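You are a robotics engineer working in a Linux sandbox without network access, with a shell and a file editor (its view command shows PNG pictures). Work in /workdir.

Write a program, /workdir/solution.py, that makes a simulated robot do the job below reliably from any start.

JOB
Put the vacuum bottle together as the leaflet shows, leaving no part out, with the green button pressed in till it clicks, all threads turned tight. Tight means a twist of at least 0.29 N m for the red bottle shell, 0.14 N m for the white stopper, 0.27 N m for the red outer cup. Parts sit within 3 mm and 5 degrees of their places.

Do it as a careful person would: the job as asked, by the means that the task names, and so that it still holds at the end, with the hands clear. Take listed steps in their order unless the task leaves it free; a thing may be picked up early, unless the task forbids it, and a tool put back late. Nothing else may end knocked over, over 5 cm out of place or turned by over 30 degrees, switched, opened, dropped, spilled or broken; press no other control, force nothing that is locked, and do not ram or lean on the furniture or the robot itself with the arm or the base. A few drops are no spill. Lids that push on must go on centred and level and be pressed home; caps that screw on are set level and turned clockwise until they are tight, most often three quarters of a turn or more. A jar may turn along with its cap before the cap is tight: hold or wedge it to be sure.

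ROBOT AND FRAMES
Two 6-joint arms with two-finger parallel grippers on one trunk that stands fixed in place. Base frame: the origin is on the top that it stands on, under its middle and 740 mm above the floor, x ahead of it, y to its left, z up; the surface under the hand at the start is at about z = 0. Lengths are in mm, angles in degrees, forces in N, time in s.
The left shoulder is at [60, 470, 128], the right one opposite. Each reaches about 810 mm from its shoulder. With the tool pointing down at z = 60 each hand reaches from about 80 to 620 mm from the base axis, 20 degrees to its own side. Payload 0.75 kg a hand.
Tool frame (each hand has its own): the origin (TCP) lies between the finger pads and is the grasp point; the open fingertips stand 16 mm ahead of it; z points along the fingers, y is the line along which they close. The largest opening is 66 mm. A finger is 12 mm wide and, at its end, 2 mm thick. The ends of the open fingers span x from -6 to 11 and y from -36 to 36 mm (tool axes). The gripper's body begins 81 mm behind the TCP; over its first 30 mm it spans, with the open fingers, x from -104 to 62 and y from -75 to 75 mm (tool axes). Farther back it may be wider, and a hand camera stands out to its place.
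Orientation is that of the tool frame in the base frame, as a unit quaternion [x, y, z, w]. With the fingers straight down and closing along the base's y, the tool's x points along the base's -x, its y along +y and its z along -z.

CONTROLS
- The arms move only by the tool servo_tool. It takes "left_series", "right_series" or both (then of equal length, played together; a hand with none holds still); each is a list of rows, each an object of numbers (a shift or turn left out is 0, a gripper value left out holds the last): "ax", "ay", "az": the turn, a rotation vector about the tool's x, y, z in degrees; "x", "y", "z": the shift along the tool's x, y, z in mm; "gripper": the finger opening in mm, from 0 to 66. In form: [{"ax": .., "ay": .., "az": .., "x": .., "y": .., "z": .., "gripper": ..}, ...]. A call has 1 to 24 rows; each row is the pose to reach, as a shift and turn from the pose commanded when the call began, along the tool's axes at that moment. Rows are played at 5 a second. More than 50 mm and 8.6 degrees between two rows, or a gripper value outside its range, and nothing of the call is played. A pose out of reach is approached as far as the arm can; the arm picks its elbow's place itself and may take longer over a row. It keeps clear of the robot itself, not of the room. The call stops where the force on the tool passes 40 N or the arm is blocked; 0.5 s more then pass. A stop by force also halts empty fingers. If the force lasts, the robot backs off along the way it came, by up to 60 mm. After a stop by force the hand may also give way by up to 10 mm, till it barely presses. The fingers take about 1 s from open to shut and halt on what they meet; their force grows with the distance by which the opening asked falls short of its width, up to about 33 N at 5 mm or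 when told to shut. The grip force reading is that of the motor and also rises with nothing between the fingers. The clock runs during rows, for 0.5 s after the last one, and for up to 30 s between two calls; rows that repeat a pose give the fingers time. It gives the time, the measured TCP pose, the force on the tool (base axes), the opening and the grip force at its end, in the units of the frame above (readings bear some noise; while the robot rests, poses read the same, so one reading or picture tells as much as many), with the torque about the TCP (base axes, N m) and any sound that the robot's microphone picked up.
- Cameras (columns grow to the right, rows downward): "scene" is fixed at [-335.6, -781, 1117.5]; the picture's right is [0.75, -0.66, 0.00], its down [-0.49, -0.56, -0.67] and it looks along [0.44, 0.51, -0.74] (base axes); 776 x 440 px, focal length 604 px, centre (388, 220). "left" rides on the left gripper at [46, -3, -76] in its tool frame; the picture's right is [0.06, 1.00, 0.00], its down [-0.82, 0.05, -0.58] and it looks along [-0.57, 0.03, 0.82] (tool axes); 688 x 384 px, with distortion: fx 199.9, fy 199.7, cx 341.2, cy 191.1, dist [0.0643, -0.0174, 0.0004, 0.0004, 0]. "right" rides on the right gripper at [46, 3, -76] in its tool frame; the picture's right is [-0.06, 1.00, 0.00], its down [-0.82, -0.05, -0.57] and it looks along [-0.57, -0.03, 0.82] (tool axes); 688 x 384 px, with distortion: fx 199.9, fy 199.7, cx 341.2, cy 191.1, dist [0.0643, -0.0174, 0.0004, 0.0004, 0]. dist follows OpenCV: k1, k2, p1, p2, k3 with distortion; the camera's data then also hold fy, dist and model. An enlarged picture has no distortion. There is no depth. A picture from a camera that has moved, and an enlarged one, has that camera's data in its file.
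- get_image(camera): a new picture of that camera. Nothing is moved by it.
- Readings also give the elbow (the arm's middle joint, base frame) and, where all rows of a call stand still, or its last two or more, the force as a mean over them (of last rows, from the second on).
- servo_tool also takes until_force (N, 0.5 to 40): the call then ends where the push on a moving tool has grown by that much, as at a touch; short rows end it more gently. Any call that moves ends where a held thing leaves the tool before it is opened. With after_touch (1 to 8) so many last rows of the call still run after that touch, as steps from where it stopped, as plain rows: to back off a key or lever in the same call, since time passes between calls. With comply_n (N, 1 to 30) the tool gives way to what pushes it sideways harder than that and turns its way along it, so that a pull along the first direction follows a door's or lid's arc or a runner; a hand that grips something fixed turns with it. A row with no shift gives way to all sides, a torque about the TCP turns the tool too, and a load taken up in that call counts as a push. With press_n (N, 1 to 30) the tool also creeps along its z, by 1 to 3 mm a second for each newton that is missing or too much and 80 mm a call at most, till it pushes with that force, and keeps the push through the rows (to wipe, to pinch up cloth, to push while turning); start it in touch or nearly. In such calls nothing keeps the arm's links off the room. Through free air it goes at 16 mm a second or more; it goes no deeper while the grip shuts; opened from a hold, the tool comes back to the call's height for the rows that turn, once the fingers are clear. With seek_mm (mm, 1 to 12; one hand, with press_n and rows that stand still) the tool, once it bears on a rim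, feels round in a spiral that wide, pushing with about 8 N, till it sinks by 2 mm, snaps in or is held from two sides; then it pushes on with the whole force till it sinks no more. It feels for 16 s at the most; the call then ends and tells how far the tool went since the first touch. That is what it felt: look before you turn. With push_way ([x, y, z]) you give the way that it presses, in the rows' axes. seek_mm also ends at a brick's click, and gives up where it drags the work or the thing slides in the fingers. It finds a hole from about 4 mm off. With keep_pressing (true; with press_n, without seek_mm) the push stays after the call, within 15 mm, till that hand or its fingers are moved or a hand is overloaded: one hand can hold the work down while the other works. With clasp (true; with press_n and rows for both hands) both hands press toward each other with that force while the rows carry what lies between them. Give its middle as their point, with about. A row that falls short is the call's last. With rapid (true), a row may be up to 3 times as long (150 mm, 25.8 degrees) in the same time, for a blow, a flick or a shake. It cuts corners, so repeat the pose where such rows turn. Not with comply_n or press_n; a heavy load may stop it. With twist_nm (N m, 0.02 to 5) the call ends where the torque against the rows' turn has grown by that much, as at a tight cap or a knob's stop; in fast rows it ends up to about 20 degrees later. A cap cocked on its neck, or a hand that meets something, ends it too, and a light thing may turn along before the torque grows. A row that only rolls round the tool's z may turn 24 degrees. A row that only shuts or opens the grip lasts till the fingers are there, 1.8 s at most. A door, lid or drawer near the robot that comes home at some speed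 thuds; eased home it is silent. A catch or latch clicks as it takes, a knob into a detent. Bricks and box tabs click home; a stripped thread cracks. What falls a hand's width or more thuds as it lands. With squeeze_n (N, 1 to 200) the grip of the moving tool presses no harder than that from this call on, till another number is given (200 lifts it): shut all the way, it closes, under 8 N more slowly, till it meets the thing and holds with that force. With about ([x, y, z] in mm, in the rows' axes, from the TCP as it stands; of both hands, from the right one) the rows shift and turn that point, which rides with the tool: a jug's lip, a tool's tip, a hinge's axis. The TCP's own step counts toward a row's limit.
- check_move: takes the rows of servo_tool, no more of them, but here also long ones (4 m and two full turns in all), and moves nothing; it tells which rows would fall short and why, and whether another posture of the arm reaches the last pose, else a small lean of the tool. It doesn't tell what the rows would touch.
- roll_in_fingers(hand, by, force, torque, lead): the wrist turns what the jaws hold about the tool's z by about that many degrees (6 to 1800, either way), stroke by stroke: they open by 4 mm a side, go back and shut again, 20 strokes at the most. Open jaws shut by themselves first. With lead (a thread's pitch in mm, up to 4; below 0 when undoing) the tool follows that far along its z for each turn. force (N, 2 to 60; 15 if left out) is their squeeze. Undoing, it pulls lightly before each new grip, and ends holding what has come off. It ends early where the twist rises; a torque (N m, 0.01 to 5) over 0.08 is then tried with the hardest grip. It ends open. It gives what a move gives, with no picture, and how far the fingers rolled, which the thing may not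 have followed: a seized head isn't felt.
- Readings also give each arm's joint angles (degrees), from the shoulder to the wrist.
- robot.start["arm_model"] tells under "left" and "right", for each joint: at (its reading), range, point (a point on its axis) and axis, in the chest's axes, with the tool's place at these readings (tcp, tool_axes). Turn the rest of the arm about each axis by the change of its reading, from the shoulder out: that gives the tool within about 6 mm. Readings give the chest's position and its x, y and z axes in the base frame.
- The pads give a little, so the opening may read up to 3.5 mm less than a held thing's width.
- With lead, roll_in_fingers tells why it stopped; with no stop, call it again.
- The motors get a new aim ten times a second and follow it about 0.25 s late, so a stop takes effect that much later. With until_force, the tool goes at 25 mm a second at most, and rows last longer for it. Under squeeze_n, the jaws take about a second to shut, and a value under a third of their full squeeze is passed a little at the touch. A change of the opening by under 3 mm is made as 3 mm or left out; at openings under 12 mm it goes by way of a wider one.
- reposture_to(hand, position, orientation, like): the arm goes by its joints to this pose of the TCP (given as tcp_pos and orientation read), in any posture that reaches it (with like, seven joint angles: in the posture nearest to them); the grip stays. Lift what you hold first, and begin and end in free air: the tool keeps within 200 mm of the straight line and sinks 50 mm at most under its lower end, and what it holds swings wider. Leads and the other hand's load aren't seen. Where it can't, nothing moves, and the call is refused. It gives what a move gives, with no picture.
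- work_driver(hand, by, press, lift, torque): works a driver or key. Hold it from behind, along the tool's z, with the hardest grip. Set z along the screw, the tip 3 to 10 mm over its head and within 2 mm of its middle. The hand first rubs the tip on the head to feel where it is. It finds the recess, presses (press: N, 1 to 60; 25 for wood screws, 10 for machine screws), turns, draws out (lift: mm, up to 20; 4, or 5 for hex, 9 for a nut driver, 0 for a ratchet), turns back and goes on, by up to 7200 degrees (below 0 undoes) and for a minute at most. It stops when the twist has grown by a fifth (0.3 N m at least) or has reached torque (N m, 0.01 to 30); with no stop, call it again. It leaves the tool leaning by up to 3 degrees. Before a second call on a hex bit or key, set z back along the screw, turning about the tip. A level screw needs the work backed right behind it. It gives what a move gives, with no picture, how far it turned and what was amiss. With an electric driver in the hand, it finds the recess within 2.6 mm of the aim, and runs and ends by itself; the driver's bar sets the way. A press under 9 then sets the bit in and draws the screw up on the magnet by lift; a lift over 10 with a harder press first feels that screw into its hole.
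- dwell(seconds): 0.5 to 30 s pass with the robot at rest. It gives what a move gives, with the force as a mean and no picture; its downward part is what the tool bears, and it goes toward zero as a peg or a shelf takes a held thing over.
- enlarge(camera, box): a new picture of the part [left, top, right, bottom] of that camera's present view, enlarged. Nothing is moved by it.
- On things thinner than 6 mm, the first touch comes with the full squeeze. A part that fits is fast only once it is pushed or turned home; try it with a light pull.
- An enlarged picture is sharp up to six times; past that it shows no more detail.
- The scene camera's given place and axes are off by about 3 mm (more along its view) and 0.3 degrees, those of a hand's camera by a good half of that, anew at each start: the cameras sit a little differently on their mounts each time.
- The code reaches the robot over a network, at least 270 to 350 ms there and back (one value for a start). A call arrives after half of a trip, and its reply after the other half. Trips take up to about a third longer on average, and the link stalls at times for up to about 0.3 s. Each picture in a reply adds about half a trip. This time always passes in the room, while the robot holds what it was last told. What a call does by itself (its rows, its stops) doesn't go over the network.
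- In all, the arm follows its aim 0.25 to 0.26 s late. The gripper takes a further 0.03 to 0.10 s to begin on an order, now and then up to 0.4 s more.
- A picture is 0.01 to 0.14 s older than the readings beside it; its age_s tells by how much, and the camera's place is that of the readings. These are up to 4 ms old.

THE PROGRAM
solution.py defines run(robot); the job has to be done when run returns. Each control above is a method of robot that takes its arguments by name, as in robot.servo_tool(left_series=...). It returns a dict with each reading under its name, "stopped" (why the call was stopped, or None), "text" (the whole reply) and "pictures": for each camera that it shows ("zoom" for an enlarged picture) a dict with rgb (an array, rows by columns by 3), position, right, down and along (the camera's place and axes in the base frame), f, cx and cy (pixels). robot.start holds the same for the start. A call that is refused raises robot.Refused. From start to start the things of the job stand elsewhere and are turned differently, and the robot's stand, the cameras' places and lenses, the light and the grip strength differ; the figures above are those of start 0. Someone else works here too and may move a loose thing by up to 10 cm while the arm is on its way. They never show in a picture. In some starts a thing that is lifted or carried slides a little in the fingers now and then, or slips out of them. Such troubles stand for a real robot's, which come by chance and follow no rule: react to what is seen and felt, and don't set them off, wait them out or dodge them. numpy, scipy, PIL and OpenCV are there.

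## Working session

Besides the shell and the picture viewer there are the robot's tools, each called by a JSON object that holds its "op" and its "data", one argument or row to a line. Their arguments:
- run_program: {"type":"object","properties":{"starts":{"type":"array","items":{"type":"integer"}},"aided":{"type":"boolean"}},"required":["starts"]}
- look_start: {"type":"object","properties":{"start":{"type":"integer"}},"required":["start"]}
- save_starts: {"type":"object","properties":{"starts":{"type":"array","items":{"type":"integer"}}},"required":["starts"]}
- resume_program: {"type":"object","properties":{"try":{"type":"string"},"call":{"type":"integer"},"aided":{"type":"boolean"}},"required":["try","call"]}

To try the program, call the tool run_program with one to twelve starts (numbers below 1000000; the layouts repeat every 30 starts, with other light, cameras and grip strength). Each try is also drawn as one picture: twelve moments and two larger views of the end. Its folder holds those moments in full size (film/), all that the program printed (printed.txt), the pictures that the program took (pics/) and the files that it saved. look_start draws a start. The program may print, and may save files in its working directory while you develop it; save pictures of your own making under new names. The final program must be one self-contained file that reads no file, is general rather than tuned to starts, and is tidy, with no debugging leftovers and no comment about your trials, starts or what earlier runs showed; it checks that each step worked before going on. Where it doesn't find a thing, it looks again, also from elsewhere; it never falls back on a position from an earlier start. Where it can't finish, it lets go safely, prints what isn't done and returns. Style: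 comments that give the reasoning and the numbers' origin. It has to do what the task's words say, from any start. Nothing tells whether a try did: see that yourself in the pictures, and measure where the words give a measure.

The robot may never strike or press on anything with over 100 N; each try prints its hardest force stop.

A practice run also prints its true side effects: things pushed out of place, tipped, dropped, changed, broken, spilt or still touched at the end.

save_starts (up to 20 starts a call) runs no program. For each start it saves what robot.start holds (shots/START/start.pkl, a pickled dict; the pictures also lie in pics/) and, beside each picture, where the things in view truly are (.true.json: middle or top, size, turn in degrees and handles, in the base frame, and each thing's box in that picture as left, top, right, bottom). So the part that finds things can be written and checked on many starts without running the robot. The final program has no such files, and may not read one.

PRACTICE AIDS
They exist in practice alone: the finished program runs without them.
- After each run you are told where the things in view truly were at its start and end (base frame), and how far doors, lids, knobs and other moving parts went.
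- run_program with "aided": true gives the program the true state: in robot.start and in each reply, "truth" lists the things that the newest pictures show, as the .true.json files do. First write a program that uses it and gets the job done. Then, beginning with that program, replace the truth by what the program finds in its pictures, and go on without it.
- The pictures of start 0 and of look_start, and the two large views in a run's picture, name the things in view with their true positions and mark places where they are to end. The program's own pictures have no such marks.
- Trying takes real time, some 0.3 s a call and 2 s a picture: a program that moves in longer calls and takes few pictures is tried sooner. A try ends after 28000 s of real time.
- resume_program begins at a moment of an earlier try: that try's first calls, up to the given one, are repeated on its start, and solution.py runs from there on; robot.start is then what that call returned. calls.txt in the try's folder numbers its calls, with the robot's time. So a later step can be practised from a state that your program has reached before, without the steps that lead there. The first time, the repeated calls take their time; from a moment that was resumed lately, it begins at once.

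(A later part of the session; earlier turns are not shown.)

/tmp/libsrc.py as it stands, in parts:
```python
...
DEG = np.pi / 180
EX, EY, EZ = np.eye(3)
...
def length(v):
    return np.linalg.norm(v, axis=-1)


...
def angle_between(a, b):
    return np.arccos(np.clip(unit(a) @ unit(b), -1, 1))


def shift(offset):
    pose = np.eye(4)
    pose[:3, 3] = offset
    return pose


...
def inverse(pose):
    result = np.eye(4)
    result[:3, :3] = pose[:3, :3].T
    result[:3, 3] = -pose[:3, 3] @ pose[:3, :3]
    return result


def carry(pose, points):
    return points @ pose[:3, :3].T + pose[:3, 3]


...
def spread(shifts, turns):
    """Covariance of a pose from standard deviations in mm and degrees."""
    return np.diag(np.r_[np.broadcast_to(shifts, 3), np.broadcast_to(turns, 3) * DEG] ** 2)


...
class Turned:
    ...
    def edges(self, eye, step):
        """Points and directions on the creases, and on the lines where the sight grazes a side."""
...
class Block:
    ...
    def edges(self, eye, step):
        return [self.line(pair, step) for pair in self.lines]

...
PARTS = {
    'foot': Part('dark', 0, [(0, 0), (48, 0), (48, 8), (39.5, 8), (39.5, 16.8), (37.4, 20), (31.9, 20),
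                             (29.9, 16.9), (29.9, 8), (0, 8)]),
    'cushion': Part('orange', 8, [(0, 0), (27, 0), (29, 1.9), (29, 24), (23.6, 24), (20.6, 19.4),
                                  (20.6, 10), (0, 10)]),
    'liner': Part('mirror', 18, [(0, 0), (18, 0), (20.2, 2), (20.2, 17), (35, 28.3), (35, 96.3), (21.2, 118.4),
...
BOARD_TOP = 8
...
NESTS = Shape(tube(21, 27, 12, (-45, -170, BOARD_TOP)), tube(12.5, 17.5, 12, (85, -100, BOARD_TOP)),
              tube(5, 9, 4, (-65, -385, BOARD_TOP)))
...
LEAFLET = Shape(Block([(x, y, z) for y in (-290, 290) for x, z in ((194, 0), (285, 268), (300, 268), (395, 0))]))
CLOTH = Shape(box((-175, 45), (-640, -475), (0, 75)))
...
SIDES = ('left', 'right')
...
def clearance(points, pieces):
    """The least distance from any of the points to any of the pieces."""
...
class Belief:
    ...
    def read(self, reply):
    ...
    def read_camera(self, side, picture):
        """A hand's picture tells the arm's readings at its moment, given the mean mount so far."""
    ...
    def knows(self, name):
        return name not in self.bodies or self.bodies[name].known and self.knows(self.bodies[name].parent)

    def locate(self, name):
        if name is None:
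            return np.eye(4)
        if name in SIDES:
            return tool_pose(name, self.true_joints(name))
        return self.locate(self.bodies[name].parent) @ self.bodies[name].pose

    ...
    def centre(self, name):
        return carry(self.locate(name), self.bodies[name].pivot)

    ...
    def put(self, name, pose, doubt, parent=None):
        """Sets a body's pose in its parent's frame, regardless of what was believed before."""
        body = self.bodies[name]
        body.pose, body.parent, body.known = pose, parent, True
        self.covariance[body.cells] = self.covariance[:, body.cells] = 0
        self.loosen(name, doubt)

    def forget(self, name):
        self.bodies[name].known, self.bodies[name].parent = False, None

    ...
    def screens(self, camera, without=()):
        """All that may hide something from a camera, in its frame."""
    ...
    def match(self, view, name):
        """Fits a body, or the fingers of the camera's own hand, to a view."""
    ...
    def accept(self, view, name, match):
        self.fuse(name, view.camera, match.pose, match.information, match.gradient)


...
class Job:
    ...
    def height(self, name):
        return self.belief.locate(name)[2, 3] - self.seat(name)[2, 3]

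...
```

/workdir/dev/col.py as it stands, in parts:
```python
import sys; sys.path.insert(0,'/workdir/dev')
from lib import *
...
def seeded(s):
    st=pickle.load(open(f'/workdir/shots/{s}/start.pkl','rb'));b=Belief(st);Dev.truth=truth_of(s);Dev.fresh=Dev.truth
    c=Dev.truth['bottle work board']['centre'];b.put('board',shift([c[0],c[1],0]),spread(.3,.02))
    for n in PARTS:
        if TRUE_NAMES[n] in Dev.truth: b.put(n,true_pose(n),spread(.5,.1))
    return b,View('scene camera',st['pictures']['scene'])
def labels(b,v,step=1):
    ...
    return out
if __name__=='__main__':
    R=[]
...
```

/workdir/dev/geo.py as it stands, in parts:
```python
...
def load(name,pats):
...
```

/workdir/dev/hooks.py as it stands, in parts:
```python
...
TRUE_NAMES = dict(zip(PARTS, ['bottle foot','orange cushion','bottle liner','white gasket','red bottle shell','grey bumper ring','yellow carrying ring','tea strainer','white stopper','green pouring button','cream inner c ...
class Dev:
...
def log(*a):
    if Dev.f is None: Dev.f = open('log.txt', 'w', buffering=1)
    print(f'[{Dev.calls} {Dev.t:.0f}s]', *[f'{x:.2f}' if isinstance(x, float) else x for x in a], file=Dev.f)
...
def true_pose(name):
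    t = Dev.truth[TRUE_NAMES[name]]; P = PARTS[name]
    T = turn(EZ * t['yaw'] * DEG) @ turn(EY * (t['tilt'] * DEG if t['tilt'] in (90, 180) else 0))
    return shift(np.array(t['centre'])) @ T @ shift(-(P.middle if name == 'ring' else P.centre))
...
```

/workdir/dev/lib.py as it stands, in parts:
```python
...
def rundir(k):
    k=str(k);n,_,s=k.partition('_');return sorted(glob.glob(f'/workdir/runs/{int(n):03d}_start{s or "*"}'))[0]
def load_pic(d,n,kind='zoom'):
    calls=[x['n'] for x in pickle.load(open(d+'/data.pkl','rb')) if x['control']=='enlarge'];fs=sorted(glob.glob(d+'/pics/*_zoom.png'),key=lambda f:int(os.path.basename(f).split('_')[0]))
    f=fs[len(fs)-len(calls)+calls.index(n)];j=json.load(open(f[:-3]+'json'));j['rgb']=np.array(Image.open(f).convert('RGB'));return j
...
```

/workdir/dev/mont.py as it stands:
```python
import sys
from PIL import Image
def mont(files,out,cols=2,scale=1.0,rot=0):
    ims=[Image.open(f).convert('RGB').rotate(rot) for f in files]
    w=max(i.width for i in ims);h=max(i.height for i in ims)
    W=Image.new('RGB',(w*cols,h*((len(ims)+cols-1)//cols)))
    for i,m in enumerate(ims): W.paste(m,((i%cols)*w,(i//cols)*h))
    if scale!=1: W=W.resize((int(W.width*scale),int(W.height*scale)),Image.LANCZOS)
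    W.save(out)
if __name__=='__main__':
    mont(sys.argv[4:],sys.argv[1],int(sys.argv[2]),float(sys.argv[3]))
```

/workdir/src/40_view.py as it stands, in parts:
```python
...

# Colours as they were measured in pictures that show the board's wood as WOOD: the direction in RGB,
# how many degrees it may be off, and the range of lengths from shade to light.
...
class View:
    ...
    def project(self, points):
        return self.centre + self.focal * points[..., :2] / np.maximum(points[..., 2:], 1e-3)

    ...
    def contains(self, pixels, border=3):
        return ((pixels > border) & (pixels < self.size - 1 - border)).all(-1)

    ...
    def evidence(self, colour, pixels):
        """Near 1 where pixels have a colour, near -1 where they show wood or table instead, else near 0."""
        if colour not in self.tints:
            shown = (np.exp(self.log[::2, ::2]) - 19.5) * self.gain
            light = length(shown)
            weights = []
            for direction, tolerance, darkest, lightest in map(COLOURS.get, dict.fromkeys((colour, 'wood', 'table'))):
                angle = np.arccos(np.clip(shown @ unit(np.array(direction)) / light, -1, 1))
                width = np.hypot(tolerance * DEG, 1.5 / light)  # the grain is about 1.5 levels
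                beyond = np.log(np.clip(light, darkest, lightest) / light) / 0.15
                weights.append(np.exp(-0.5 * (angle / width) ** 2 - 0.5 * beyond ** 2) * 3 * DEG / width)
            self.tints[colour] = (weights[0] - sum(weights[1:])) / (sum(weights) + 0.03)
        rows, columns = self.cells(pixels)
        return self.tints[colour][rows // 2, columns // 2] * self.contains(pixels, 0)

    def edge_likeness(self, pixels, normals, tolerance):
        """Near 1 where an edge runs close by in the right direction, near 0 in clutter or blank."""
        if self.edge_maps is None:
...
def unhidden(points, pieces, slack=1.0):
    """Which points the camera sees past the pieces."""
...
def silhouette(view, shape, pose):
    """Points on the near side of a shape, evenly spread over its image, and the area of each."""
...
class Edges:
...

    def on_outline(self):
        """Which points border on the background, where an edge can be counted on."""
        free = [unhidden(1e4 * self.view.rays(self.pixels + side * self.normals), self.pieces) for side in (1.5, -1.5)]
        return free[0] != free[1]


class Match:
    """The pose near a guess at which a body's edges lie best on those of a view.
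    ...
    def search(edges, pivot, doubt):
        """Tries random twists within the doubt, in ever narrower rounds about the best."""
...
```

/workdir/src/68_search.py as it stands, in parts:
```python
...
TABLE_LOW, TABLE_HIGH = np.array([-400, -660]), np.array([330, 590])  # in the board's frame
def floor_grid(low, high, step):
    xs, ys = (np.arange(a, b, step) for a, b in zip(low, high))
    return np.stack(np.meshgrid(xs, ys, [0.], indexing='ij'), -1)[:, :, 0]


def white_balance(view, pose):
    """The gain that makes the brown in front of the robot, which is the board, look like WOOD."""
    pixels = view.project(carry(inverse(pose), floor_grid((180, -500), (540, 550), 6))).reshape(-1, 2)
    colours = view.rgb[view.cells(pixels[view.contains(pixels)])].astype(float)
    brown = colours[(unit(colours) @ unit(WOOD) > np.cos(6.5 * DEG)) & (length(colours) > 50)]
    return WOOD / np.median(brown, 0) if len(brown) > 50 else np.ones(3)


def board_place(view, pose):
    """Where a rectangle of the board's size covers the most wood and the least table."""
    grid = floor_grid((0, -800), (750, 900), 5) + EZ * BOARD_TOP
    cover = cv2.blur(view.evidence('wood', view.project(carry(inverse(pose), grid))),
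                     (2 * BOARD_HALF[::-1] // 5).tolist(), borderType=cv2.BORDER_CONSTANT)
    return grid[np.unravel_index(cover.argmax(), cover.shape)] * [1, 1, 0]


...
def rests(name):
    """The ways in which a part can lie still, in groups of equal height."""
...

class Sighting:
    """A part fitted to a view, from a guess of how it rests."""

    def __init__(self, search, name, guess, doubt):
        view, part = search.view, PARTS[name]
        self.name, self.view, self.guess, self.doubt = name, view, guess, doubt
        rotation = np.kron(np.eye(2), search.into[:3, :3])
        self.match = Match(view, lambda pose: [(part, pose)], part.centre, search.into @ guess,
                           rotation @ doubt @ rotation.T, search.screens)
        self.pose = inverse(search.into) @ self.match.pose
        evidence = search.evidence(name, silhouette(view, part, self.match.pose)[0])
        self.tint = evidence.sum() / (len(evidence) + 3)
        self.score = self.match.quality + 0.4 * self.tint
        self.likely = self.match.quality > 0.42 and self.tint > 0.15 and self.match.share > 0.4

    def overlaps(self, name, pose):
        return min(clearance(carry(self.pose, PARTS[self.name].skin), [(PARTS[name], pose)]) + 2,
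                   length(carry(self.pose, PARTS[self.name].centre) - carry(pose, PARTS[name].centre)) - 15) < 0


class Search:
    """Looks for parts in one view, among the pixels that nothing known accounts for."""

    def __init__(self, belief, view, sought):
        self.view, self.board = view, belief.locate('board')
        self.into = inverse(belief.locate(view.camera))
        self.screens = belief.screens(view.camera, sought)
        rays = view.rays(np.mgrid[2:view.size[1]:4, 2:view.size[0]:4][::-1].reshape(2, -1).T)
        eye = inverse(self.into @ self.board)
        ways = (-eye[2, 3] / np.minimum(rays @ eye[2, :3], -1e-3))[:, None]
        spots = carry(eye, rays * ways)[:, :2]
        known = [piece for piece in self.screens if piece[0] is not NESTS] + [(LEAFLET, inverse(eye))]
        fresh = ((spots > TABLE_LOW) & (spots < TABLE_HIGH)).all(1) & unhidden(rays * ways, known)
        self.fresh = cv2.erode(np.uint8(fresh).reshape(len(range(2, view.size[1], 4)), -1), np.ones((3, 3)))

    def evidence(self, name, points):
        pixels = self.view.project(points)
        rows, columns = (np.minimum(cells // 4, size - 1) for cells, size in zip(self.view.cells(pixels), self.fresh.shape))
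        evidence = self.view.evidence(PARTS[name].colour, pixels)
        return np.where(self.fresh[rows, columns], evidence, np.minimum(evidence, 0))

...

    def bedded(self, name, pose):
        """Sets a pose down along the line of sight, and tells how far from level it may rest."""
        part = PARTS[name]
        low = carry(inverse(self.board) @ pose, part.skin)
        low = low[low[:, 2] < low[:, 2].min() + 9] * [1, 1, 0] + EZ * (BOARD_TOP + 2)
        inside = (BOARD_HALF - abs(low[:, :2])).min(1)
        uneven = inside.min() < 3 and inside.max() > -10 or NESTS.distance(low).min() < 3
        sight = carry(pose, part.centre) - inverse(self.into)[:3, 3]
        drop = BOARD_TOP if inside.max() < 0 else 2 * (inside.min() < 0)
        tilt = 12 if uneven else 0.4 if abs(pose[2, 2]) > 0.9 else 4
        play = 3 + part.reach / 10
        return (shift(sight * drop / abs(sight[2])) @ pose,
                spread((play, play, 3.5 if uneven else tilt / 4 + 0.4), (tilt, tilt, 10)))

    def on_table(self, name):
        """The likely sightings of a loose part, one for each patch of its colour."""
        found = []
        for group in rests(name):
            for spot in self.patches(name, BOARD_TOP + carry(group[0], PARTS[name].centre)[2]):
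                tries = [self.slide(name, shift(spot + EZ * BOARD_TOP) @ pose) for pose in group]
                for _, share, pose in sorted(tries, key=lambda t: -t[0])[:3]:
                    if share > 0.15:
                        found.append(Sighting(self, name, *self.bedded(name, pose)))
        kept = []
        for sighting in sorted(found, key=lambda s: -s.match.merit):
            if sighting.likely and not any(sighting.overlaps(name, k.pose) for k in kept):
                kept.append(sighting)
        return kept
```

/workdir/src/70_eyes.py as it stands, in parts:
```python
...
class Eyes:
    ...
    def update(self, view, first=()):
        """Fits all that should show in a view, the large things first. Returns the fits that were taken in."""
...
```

View /tmp/a.png

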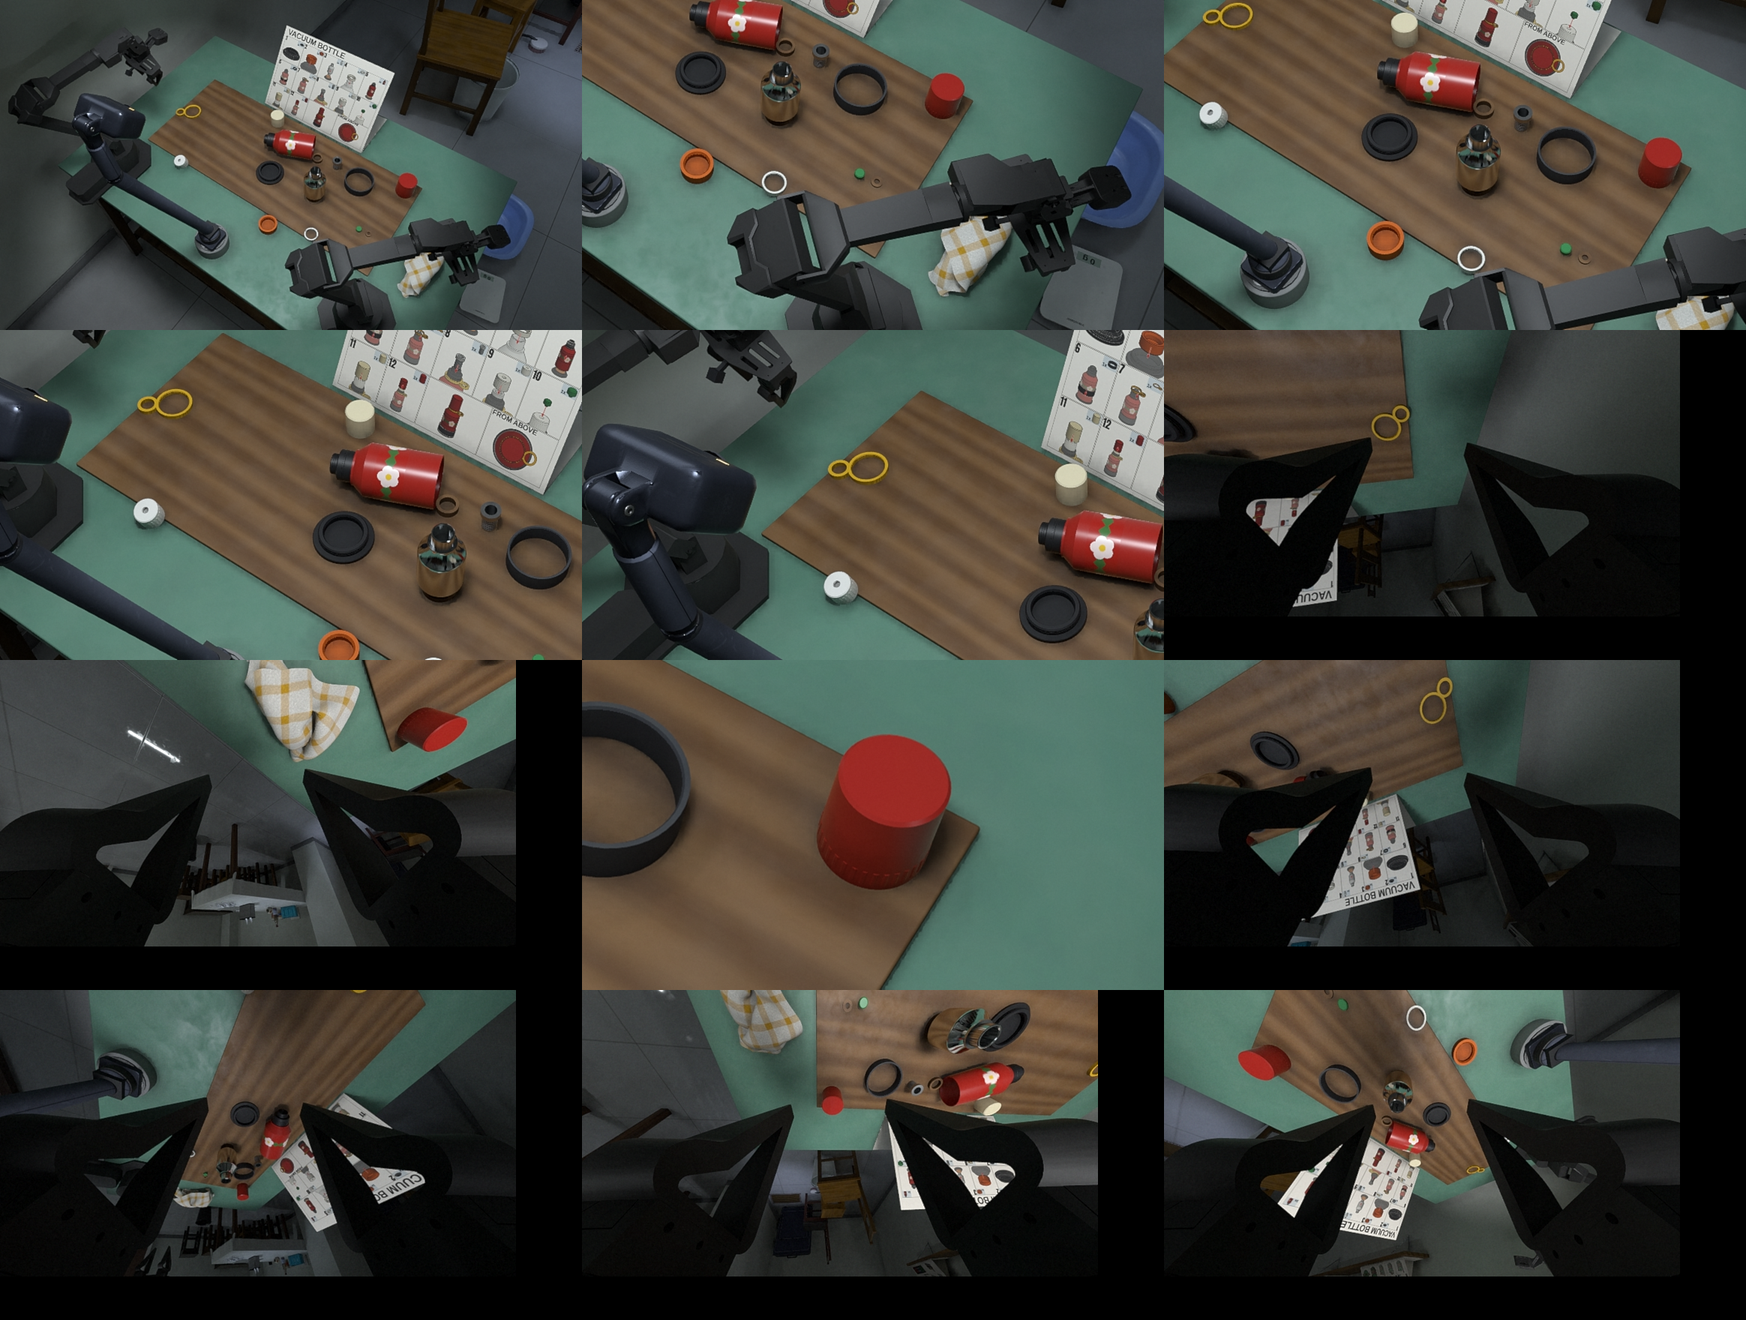

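```bash
cd /workdir && python3 - <<'E'
p='src/68_search.py';s=open(p).read()
head=s[:s.index('class Sighting:')]
s=head+'''class Sighting:
    """A part fitted to a view, from a guess of how it rests."""

    def __init__(self, search, name, guess, doubt):
        view, part = search.view, PARTS[name]
        self.name, self.guess, self.doubt = name, guess, doubt
        rotation = np.kron(np.eye(2), search.into[:3, :3])
        self.match = match = Match(view, lambda pose: [(part, pose)], part.centre, search.into @ guess,
                                   rotation @ doubt @ rotation.T, search.screens)
        self.likely = match.quality > 0.4 and match.share > 0.4
        if self.likely:
            self.pose = inverse(search.into) @ match.pose
            self.points = silhouette(view, part, match.pose)[0]
            self.tint = search.evidence(name, view.project(self.points)).sum() / (len(self.points) + 3)
            # A fit to a piece of something larger has more of the same colour all round it.
            self.halo = view.evidence(part.colour, match.edges.surround(4)).clip(0).mean()
            self.score = match.quality + 0.4 * self.tint - 0.5 * self.halo
            self.likely = self.tint > 0.1 and self.score > 0.55
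            # Things mostly stand as they were set down, so another way of resting has to fit better.
            self.merit = match.merit - 0.04 * len(match.edges) * (guess[2, 2] < 0.9)

    def clashes(self, rival):
        """Whether two sightings claim the same room or the same pixels."""
        part = PARTS[rival.name]
        shared = 1 - unhidden(3 * self.points, [(part, rival.match.pose)]).mean()
        return shared > 0.4 or clearance(carry(self.pose, PARTS[self.name].skin), [(part, rival.pose)]) < -4


class Search:
    """Looks for parts in one view, among the pixels that nothing known accounts for."""

    def __init__(self, belief, view, sought):
        self.view, self.board = view, belief.locate('board')
        self.into = inverse(belief.locate(view.camera))
        self.screens = belief.screens(view.camera, sought)
        pixels = np.mgrid[2:view.size[1]:4, 2:view.size[0]:4][::-1]
        rays = view.rays(pixels.reshape(2, -1).T)
        board = self.into @ self.board
        points = rays * (board[:3, 3] @ board[:3, 2] / np.minimum(rays @ board[:3, 2], -1e-3))[:, None]
        spots = carry(inverse(board), points)[:, :2]
        known = [piece for piece in self.screens if piece[0] is not NESTS] + [(LEAFLET, board)]
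        fresh = ((spots > TABLE_LOW) & (spots < TABLE_HIGH)).all(1) & unhidden(points, known)
        # The cloth is white with yellow stripes, so only pale parts are not looked for there.
        self.fresh = [cv2.erode(np.uint8(mask).reshape(pixels.shape[1:]), np.ones((3, 3)))
                      for mask in (fresh & unhidden(points, [(CLOTH, board)]), fresh)]

    def evidence(self, name, pixels):
        colour = PARTS[name].colour
        fresh = self.fresh[colour in ('red', 'orange', 'green', 'dark')]
        cells = tuple(np.minimum(cells // 4, size - 1) for cells, size in zip(self.view.cells(pixels), fresh.shape))
        evidence = self.view.evidence(colour, pixels)
        return np.where(fresh[cells], evidence, np.minimum(evidence, 0))

    def patches(self, name, height):
        """The middles of the best patches of a part's colour, taken to lie at some height."""
        grid = carry(self.board, floor_grid(TABLE_LOW, TABLE_HIGH, 4)) + EZ * height
        size = int(PARTS[name].radius / 2) | 1
        cover = cv2.blur(self.evidence(name, self.view.project(carry(self.into, grid))).clip(0), (size, size))
        cover = cv2.blur(cover, (size // 2 | 1,) * 2)
        for _ in range(4):
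            best = np.unravel_index(cover.argmax(), cover.shape)
            if cover[best] < 0.08:
                return
            yield grid[best] * [1, 1, 0]
            cover[length(grid - grid[best]) < 1.2 * PARTS[name].reach + 10] = 0

    def slide(self, name, pose):
        """Slides a pose over the table to where it covers the most of its colour: (cover, share, pose)."""
        part = PARTS[name]
        points, area = silhouette(self.view, part, self.into @ pose)
        offset, cover = np.zeros(3), 0
        for step in (part.reach / 5, part.reach / 18):
            offsets = offset + floor_grid((-4, -4), (5, 5), 1).reshape(-1, 3) * step
            covers = self.evidence(name, self.view.project(points + (offsets @ self.into[:3, :3].T)[:, None])).sum(1)
            offset, cover = offsets[covers.argmax()], covers.max()
        return cover * area, cover / (len(points) + 1), shift(offset) @ pose

'''+s[s.index('    def bedded('):s.index('    def on_table(')]+'''    def on_table(self, name):
        """The likely sightings of a loose part, one for each patch of its colour."""
        found = []
        for group in rests(name):
            for spot in self.patches(name, BOARD_TOP + carry(group[0], PARTS[name].centre)[2]):
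                tries = [self.slide(name, shift(spot + EZ * BOARD_TOP) @ pose) for pose in group]
                for _, share, pose in sorted(tries, key=lambda t: -t[0])[:3]:
                    if share > 0.1:
                        found.append(Sighting(self, name, *self.bedded(name, pose)))
        return without_clashes(sorted((s for s in found if s.likely), key=lambda s: -s.merit))

    def best(self, names):
        """The sightings that agree with each other, one for a part at the most."""
        found = [sighting for name in names for sighting in self.on_table(name)]
        return without_clashes(sorted(found, key=lambda s: -s.score * PARTS[s.name].reach ** 0.2), single=True)


def without_clashes(sightings, single=False):
    kept = []
    for sighting in sightings:
        if not any(sighting.clashes(k) or k.clashes(sighting) or single and k.name == sighting.name for k in kept):
            kept.append(sighting)
    return kept
'''
open(p,'w').write(s)
p='src/40_view.py';s=open(p).read()
s=s.replace('''    def on_outline(self):
        """Which points border on the background, where an edge can be counted on."""
        free = [unhidden(1e4 * self.view.rays(self.pixels + side * self.normals), self.pieces) for side in (1.5, -1.5)]
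        return free[0] != free[1]
''','''    def beside(self, pixels):
        return unhidden(1e4 * self.view.rays(pixels), self.pieces)

    def on_outline(self):
        """Which points border on the background, where an edge can be counted on."""
        return self.beside(self.pixels + 1.5 * self.normals) != self.beside(self.pixels - 1.5 * self.normals)

    def surround(self, gap):
        """Pixels of the background at some gap from the edges."""
        pixels = np.r_[self.pixels + gap * self.normals, self.pixels - gap * self.normals]
        return pixels[self.beside(pixels)]
''')
open(p,'w').write(s)
E
cat > dev/det1.py <<'E'
import sys; sys.path.insert(0,'/workdir/dev')
from lib import *
from col import truth_of
def pic(f):
    j=json.load(open(f[:-3]+'json'));j['rgb']=np.array(Image.open(f).convert('RGB'));return j
def full_truth(d):
    T={}
    for x in pickle.load(open(d+'/data.pkl','rb')):
        for t in x['r'].get('truth') or []: T[t['name']]=t
    return T
def replay(d):
    """yields (belief, index, view) for each recorded picture"""
    data=pickle.load(open(d+'/data.pkl','rb'));st=dict(data[0]['r'],pictures={c:pic(f'{d}/pics/000_{c}.png') for c in('scene','left','right')})
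    st.update({k:v for k,v in pickle.load(open(f"/workdir/shots/{int(d.split('start')[1])%30}/start.pkl",'rb')).items() if 0})
    b=Belief(st);L={c:View(c+' camera',p) for c,p in st['pictures'].items()}
    for v in L.values(): v.gain=white_balance(v,b.locate(v.camera))
    v=L['scene'];b.put('board',shift(board_place(v,b.locate(v.camera))),spread((8,8,.3),(.05,.05,1)));b.accept(v,'board',b.match(v,'board'))
    fs=iter(sorted(glob.glob(d+'/pics/*_zoom.png')));i=0
    for x in data:
        if x['control']!='enlarge': b.read(x['r']);continue
        p=pic(next(fs));c=x['args']['camera']
        if c!='scene': b.read_camera(c,p)
        yield b,i,View(c+' camera',p,L[c].gain);i+=1
def verdict(b,s):
    t=Dev.truth[TRUE_NAMES[s.name]];o=b.locate('board')[:3,3]-np.array(Dev.truth['bottle work board']['centre'])*[1,1,0]
    e=carry(s.pose,PARTS[s.name].middle if s.name=='ring' else PARTS[s.name].centre)-t['centre']-o;tilt=angle_between(s.pose[:3,2],EZ)/DEG
    if s.name=='ring': tilt=min(tilt,180-tilt)
    bad=length(e[:2])>9 or abs(tilt-t['tilt'])>16
    return bad,f"{s.name} e{length(e[:2]):.0f} t{tilt:.0f}/{t['tilt']} q{s.match.quality:.2f} c{s.tint:.2f} h{s.halo:.2f} v{s.match.share:.1f} s{s.score:.2f}"
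def adopt(b,v,s): b.put(s.name,s.guess,s.doubt);b.accept(v,s.name,s.match)
def show(v,S,path):
    im=np.ascontiguousarray((255*(v.rgb/255.)**.7).astype(np.uint8))
    for s in S:
        for u in s.match.edges.pixels: cv2.circle(im,tuple((u*16+8).astype(int)),10,(0,255,255),-1,cv2.LINE_AA,4)
        cv2.putText(im,s.name[:5],tuple(s.match.edges.pixels.max(0).astype(int)),0,.45,(255,255,0),1)
    cv2.imwrite(path,im[...,::-1])
if __name__=='__main__':
  # every picture on its own: what is found, what is wrong
  lo,hi=map(int,sys.argv[1].split(':'))
  for k in sys.argv[2:]:
    d=rundir('28_'+k);Dev.truth=full_truth(d);t0=time.process_time();good={n:[] for n in PARTS};bads=[]
    views=0
    for b,i,v in replay(d):
        for n in PARTS: b.forget(n)
        for n in [s for s in SIDES if v.camera.startswith(s)]+['board']:
            m=b.match(v,n)
            if m.quality>.5 and m.surprise<6: b.accept(v,n,m)
        if not (lo<=i<hi if lo>=0 else v.camera!='scene camera' and i>8): continue
        All=[]
        for _ in range(2):
            S=Search(b,v,[]).best([n for n in PARTS if not b.knows(n)]);All+=S
            for s in S:
                bad,txt=verdict(b,s);b.put(s.name,s.pose,s.doubt)
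                (bads.append(f'[{i}] '+txt) if bad else good[s.name].append(s.score))
            if not S: break
        show(v,All,f'/tmp/d{k}_{i}.jpg');views+=1
    print(k,f'{(time.process_time()-t0)/views:.0f}s/view',' '.join(f'{n[:4]}{len(g)}'+(f':{min(g):.2f}'[0:1]+f'{min(g):.2f}'[1:] if g and min(g)<.8 else '') for n,g in good.items()))
    for x in bads: print('    BAD',x)
E
(python3 dev/det1.py 3:7 31 32 35 38 40 42 > /tmp/o1 2>&1 &  python3 dev/det1.py 3:7 43 45 49 52 54 59 > /tmp/o2 2>&1; wait); cat /tmp/o1 /tmp/o2
```

```text
31 7s/view foot4 cush0 line0 gask1:.76 shel2 bump3 ring0 stra2 stop0 butt0 inne3 oute0
    BAD [3] strainer e214 t86/0 q0.47 c0.57 h0.24 v1.0 s0.58
    BAD [3] button e3 t154/0 q0.58 c0.16 h0.02 v0.8 s0.63
    BAD [4] shell e41 t94/0 q0.52 c0.38 h0.01 v0.7 s0.67
    BAD [4] button e2 t92/0 q0.68 c0.18 h0.00 v0.6 s0.75
    BAD [5] strainer e211 t91/0 q0.51 c0.55 h0.26 v1.0 s0.60
    BAD [5] stopper e475 t97/0 q0.52 c0.26 h0.13 v1.0 s0.55
32 7s/view foot3 cush3 line0 gask2 shel2 bump0 ring2 stra1 stop2 butt2 inne3 oute2
    BAD [3] strainer e283 t94/0 q0.58 c0.57 h0.28 v1.0 s0.67
    BAD [4] shell e59 t90/90 q0.54 c0.22 h0.12 v0.5 s0.57
    BAD [4] strainer e281 t93/0 q0.58 c0.46 h0.24 v1.0 s0.65
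    BAD [5] strainer e281 t86/0 q0.54 c0.53 h0.26 v1.0 s0.63
35 6s/view foot2 cush2 line0 gask2 shel2 bump0 ring2 stra3 stop2 butt2 inne2 oute1
    BAD [4] cushion e12 t14/14 q0.90 c0.70 h0.03 v0.9 s1.17
    BAD [4] inner cup e1 t180/0 q0.80 c0.67 h0.17 v0.7 s0.98
    BAD [4] outer cup e685 t95/12 q0.73 c0.38 h0.05 v0.4 s0.86
    BAD [4] stopper e4 t86/0 q0.65 c0.42 h0.09 v0.4 s0.77
38 6s/view foot2 cush3 line0 gask0 shel2 bump2 ring2 stra0 stop2 butt0 inne2 oute0
    BAD [3] gasket e271 t80/0 q0.58 c0.51 h0.18 v0.9 s0.70
    BAD [3] strainer e161 t96/0 q0.52 c0.54 h0.16 v0.7 s0.66
    BAD [3] stopper e286 t87/0 q0.66 c0.11 h0.07 v0.4 s0.67
    BAD [4] outer cup e452 t94/15 q0.75 c0.36 h0.06 v0.4 s0.87
    BAD [4] strainer e140 t0/0 q0.60 c0.48 h0.36 v1.0 s0.61
    BAD [4] stopper e396 t85/0 q0.57 c0.22 h0.04 v1.0 s0.64
    BAD [4] gasket e276 t96/0 q0.50 c0.48 h0.29 v1.0 s0.55
    BAD [5] strainer e158 t90/0 q0.48 c0.60 h0.28 v1.0 s0.58
    BAD [5] gasket e418 t84/0 q0.52 c0.32 h0.18 v1.0 s0.56
40 7s/view foot4 cush3 line0 gask1 shel2 bump0 ring2 stra2 stop3 butt1 inne3 oute0
    BAD [4] strainer e139 t91/0 q0.47 c0.66 h0.21 v0.8 s0.63
    BAD [4] gasket e517 t100/0 q0.49 c0.49 h0.11 v1.0 s0.64
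42 6s/view foot0 cush3 line0 gask0 shel3 bump0 ring2 stra1 stop3 butt2 inne0 oute2
    BAD [3] bumper e40 t82/0 q0.55 c0.29 h0.01 v0.6 s0.66
    BAD [4] bumper e40 t82/0 q0.57 c0.31 h0.01 v0.5 s0.69
    BAD [4] strainer e15 t92/0 q0.54 c0.17 h0.06 v0.9 s0.58
43 8s/view foot4 cush3 line0 gask2 shel4 bump3:.76 ring3 stra1 stop0 butt2 inne3 oute2
    BAD [3] strainer e117 t87/0 q0.56 c0.32 h0.27 v0.8 s0.56
    BAD [3] stopper e532 t95/17 q0.58 c0.10 h0.00 v1.0 s0.62
    BAD [5] stopper e532 t86/17 q0.54 c0.13 h0.00 v1.0 s0.59
    BAD [5] strainer e85 t0/0 q0.59 c0.35 h0.31 v1.0 s0.57
    BAD [5] gasket e182 t104/0 q0.54 c0.30 h0.13 v0.9 s0.59
45 7s/view foot2 cush2 line2:.65 gask1 shel3:.68 bump2 ring2 stra1 stop2 butt2 inne2 oute2
    BAD [5] strainer e86 t0/0 q0.56 c0.55 h0.37 v1.0 s0.59
49 7s/view foot4 cush0 line0 gask2 shel3 bump2:.76 ring2 stra0 stop3 butt0 inne3 oute3
    BAD [3] button e2 t19/0 q0.65 c0.29 h0.07 v0.6 s0.73
    BAD [3] strainer e58 t86/0 q0.49 c0.56 h0.23 v1.0 s0.60
    BAD [4] button e2 t16/0 q0.63 c0.40 h0.07 v0.7 s0.75
    BAD [4] strainer e59 t89/0 q0.51 c0.50 h0.25 v1.0 s0.58
    BAD [5] bumper e915 t102/8 q0.56 c0.36 h0.09 v0.5 s0.66
    BAD [5] strainer e57 t96/0 q0.52 c0.52 h0.29 v1.0 s0.58
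52 7s/view foot2 cush3 line1:.78 gask0 shel2 bump1:.75 ring2 stra1 stop2 butt0 inne3 oute2
    BAD [3] liner e10 t5/0 q0.54 c0.15 h0.03 v0.9 s0.58
    BAD [3] strainer e144 t89/0 q0.53 c0.43 h0.13 v0.6 s0.64
    BAD [4] bumper e451 t89/0 q0.52 c0.30 h0.08 v0.5 s0.60
    BAD [4] strainer e119 t92/0 q0.51 c0.62 h0.27 v1.0 s0.62
    BAD [4] stopper e386 t0/0 q0.56 c0.36 h0.25 v1.0 s0.58
    BAD [4] gasket e293 t96/0 q0.56 c0.35 h0.12 v1.0 s0.64
54 1s/view foot0 cush0 line0 gask1 shel0 bump0 ring0 stra0 stop0 butt0 inne0 oute0
    BAD [3] cushion e590 t0/0 q0.71 c0.37 h0.05 v0.5 s0.83
    BAD [3] strainer e211 t93/0 q0.59 c0.34 h0.27 v0.5 s0.59
59 7s/view foot0 cush4 line0 gask2 shel3 bump2 ring2 stra0 stop3 butt2 inne3:.73 oute2
    BAD [3] stopper e486 t35/0 q0.53 c0.67 h0.30 v1.0 s0.64
    BAD [3] inner cup e8 t97/0 q0.49 c0.32 h0.10 v0.6 s0.57
    BAD [3] strainer e259 t86/0 q0.50 c0.46 h0.15 v0.7 s0.61
    BAD [4] strainer e148 t85/0 q0.50 c0.75 h0.31 v0.9 s0.64
    BAD [5] strainer e135 t73/0 q0.52 c0.63 h0.42 v0.9 s0.56
```

```bash
cd /workdir && python3 dev/mont.py /tmp/a.png 2 1 /tmp/d54_4.jpg /tmp/d38_4.jpg /tmp/d42_4.jpg /tmp/d31_4.jpg /tmp/d40_4.jpg /tmp/d59_4.jpg
```

```text
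(no output)
```

View /tmp/a.png

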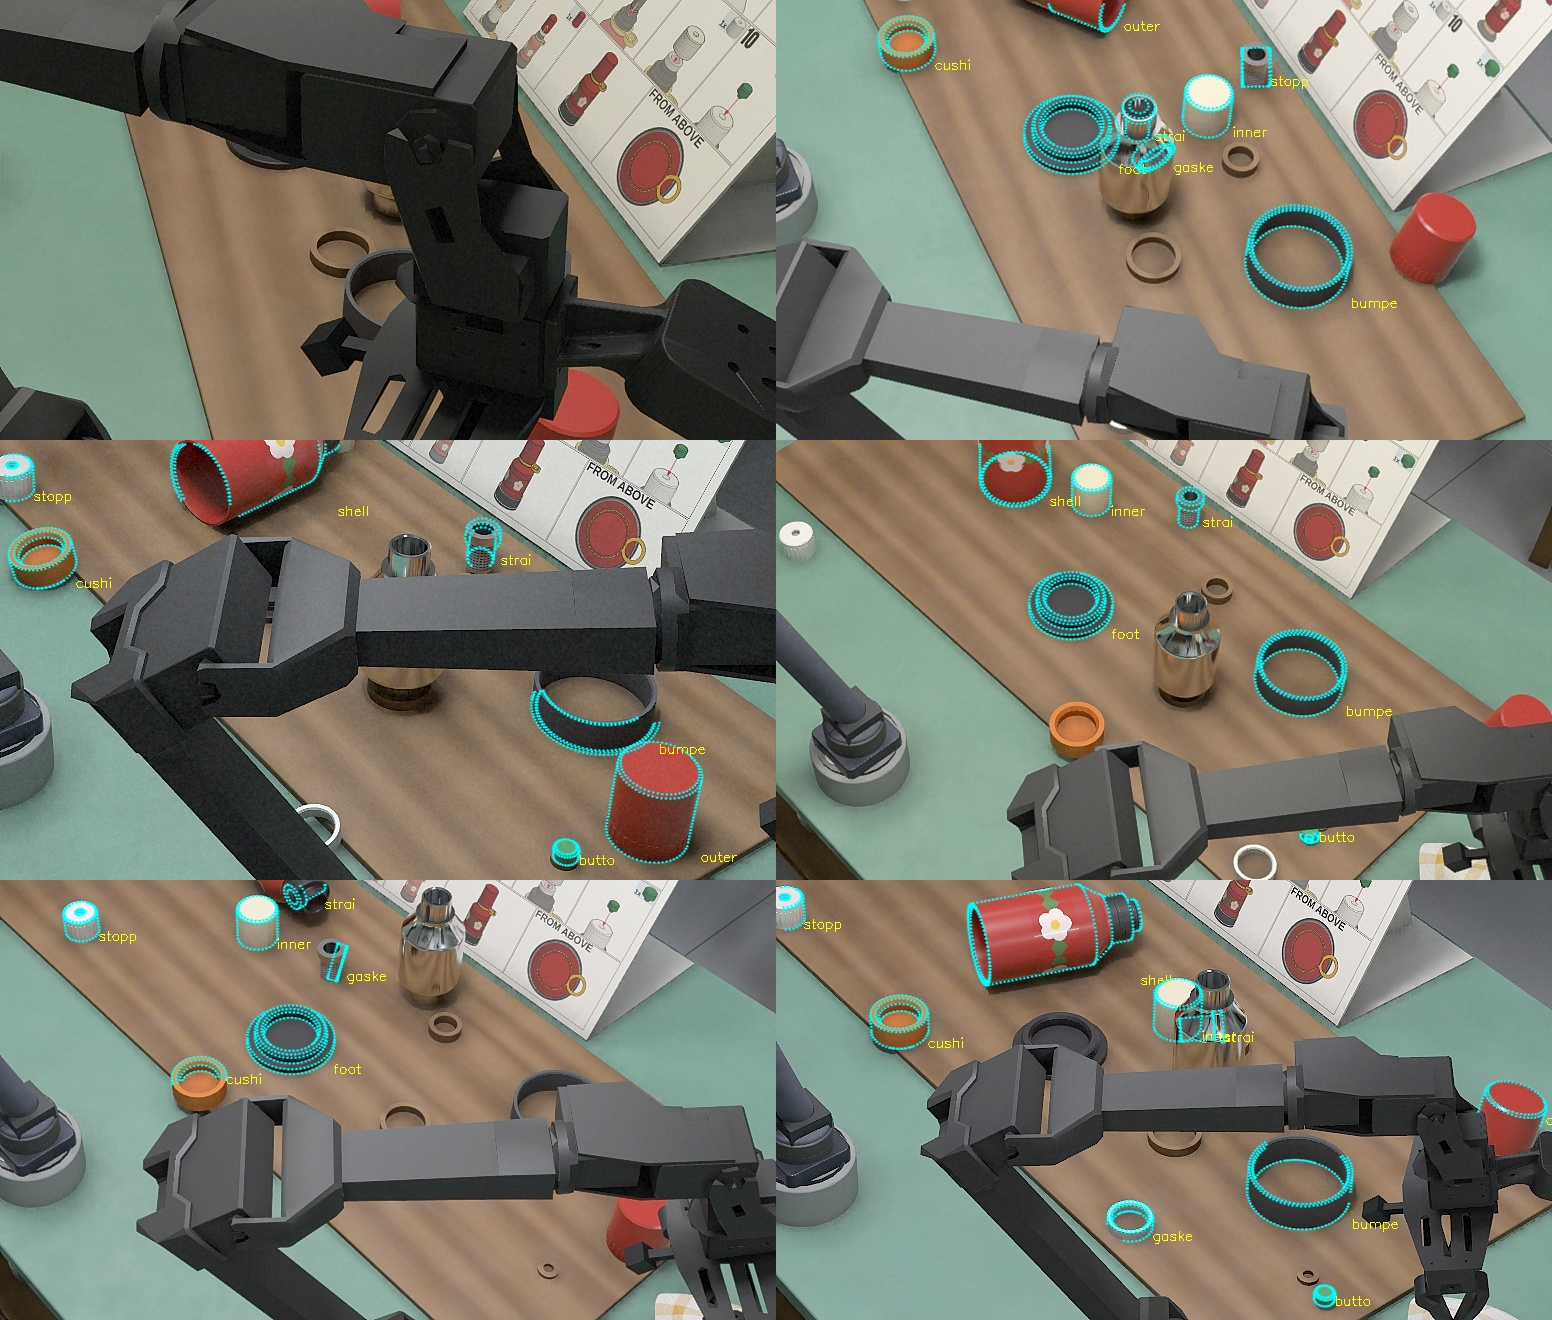

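```bash
cd /workdir && python3 - <<'E'
p='src/40_view.py';s=open(p).read()
s=s.replace("""            self.tints[colour] = (weights[0] - sum(weights[1:])) / (sum(weights) + 0.03)
""","""            self.tints[colour] = (weights[0] - sum(weights[1:])) / (sum(weights) + 0.03)
            if colour == 'mirror':  # it shows the wood too, but in streaks that the board does not have
                grey = self.log[::2, ::2].mean(2)
                streaks = np.sqrt(abs(cv2.blur(grey * grey, (5, 5)) - cv2.blur(grey, (5, 5)) ** 2))
                self.tints[colour] = np.maximum(self.tints[colour], np.clip(streaks / 0.04 - 1.3, -1, 1))
""")
open(p,'w').write(s)
p='src/68_search.py';s=open(p).read()
s=s.replace("view.evidence(part.colour, match.edges.surround(4))","view.evidence(part.colour, match.edges.surround(8 if name == 'liner' else 4))")
open(p,'w').write(s)
E
cat > /tmp/t2.py <<'E'
import sys; sys.path.insert(0,'/workdir/dev')
from det1 import *
R={}
for k in sys.argv[2:]:
    d=rundir('28_'+k);Dev.truth=full_truth(d)
    for b,i,v in replay(d):
        for n in [s for s in SIDES if v.camera.startswith(s)]+['board']:
            m=b.match(v,n)
            if m.quality>.5 and m.surprise<6: b.accept(v,n,m)
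        if i<3: continue
        o=b.locate('board')[:3,3]-np.array(Dev.truth['bottle work board']['centre'])*[1,1,0]
        for n in PARTS: b.put(n,shift(o*[1,1,0])@true_pose(n),spread(1,1))
        for n in PARTS:
            if not v.contains(v.project(carry(inverse(b.locate(v.camera)),b.centre(n)))) or carry(inverse(b.locate(v.camera)),b.centre(n))[2]<0: continue
            S=Search(b,v,[n]);t=Dev.truth[TRUE_NAMES[n]]['tilt']
            s=Sighting(S,n,b.locate(n),spread((4,4,2),(1,1,10) if t in(0,90,180) else 14))
            if s.match.share>.75 or 0:
                px=v.focal*PARTS[n].reach/length(carry(S.into,b.centre(n)))
                R.setdefault((n,'hand' if v.camera!='scene camera' else 'tile' if i<7 else 'zoom'),[]).append((s.match.quality,getattr(s,'tint',np.nan),getattr(s,'halo',np.nan),getattr(s,'score',0),px,int(k),i))
        for n in PARTS: b.forget(n)
pickle.dump(R,open(sys.argv[1],'wb'))
E
cat > /tmp/t3.py <<'E'
import pickle,numpy as np
A,B=pickle.load(open('/tmp/r1','rb')),pickle.load(open('/tmp/r2','rb'))
for n in dict.fromkeys(k[0] for k in A):
    out=f'{n:9s}'
    for w in('tile','zoom','hand'):
        a=np.array(A.get((n,w),[])+B.get((n,w),[]))
        if len(a): p=np.nanpercentile(a[:,:4],[10,50],0);out+=f' | {w}{len(a):3d} q{p[0,0]:.2f}/{p[1,0]:.2f} c{p[0,1]:.2f}/{p[1,1]:.2f} h{p[1,2]:.2f} s{p[0,3]:.2f}/{p[1,3]:.2f}'
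    print(out.replace('0.','.'))
E
(python3 /tmp/t2.py /tmp/r1 31 32 35 38 40 42 &  python3 /tmp/t2.py /tmp/r2 43 45 49 52 54 59; wait); python3 /tmp/t3.py
```

```text
bash:  6178 Killed                     python3 /tmp/t2.py /tmp/r2 43 45 49 52 54 59
Traceback (most recent call last):
  File "/tmp/t3.py", line 2, in <module>
    A,B=pickle.load(open('/tmp/r1','rb')),pickle.load(open('/tmp/r2','rb'))
                                                      ~~~~^^^^^^^^^^^^^^^^
FileNotFoundError: [Errno 2] No such file or directory: '/tmp/r2'
```

```bash
cd /workdir && sed -i "s/        yield b,i,View/        Dev.marks=[]\n        yield b,i,View/" dev/det1.py && python3 /tmp/t2.py /tmp/r2 43 45 49 52 54 59; python3 /tmp/t3.py
```

```text
foot      | tile 21 q.77/.79 c.77/.83 h.00 s1.08/1.13 | zoom 16 q.76/.79 c.74/.87 h.00 s1.08/1.13 | hand 53 q.58/.68 c.61/.71 h.02 s.81/.94
liner     | tile 22 q.53/.61 c.36/.69 h.40 s.43/.66 | zoom 22 q.57/.64 c.30/.37 h.42 s.45/.61 | hand 32 q.53/.61 c.32/.69 h.59 s.32/.60
bumper    | tile 14 q.55/.66 c.44/.73 h.06 s.79/.91 | zoom 11 q.81/.86 c.62/.73 h.01 s1.12/1.16 | hand 27 q.50/.56 c.18/.46 h.06 s.63/.73
strainer  | tile 21 q.71/.75 c.33/.47 h.02 s.86/.91 | zoom 28 q.67/.71 c.33/.46 h.00 s.84/.88 | hand 23 q.41/.53 c-.06/.29 h.05 s.07/.56
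inner cup | tile 25 q.79/.82 c.66/.78 h.01 s1.00/1.11 | zoom 23 q.81/.84 c.64/.76 h.02 s1.07/1.12 | hand 27 q.66/.77 c.17/.49 h.06 s.63/.90
shell     | tile 25 q.67/.75 c.46/.57 h.01 s.86/.96 | zoom 23 q.68/.74 c.47/.58 h.02 s.84/.96 | hand 39 q.61/.70 c.25/.45 h.00 s.70/.89
ring      | tile 21 q.78/.81 c.73/.90 h.21 s1.01/1.05 | zoom 23 q.74/.77 c.76/.90 h.05 s1.00/1.08 | hand 36 q.64/.77 c.61/.87 h.29 s.69/.99
cushion   | tile 22 q.87/.90 c.71/.85 h.01 s1.16/1.23 | zoom 19 q.88/.91 c.69/.88 h.00 s1.20/1.26 | hand 20 q.59/.70 c.72/.78 h.06 s.84/.97
gasket    | tile 11 q.66/.72 c.52/.73 h.14 s.84/.91 | zoom 14 q.69/.74 c.58/.76 h.03 s.92/1.05 | hand 21 q.53/.73 c.47/.78 h.28 s.50/.81
button    | tile 13 q.70/.77 c.74/.77 h.00 s1.01/1.08 | zoom 17 q.63/.85 c.73/.82 h.02 s.91/1.15 | hand 29 q.52/.65 c-.55/.24 h.00 s.34/.77
outer cup | tile 12 q.76/.82 c.14/.83 h.00 s.82/1.17 | zoom 10 q.76/.81 c.27/.85 h.00 s.90/1.11 | hand 41 q.66/.77 c.30/.75 h.00 s.81/1.06
stopper   | tile 16 q.71/.81 c.82/.93 h.02 s1.02/1.17 | zoom 16 q.75/.78 c.86/.94 h.02 s1.11/1.14 | hand  9 q.21/.70 c.83/.92 h.02 s.00/1.06
```

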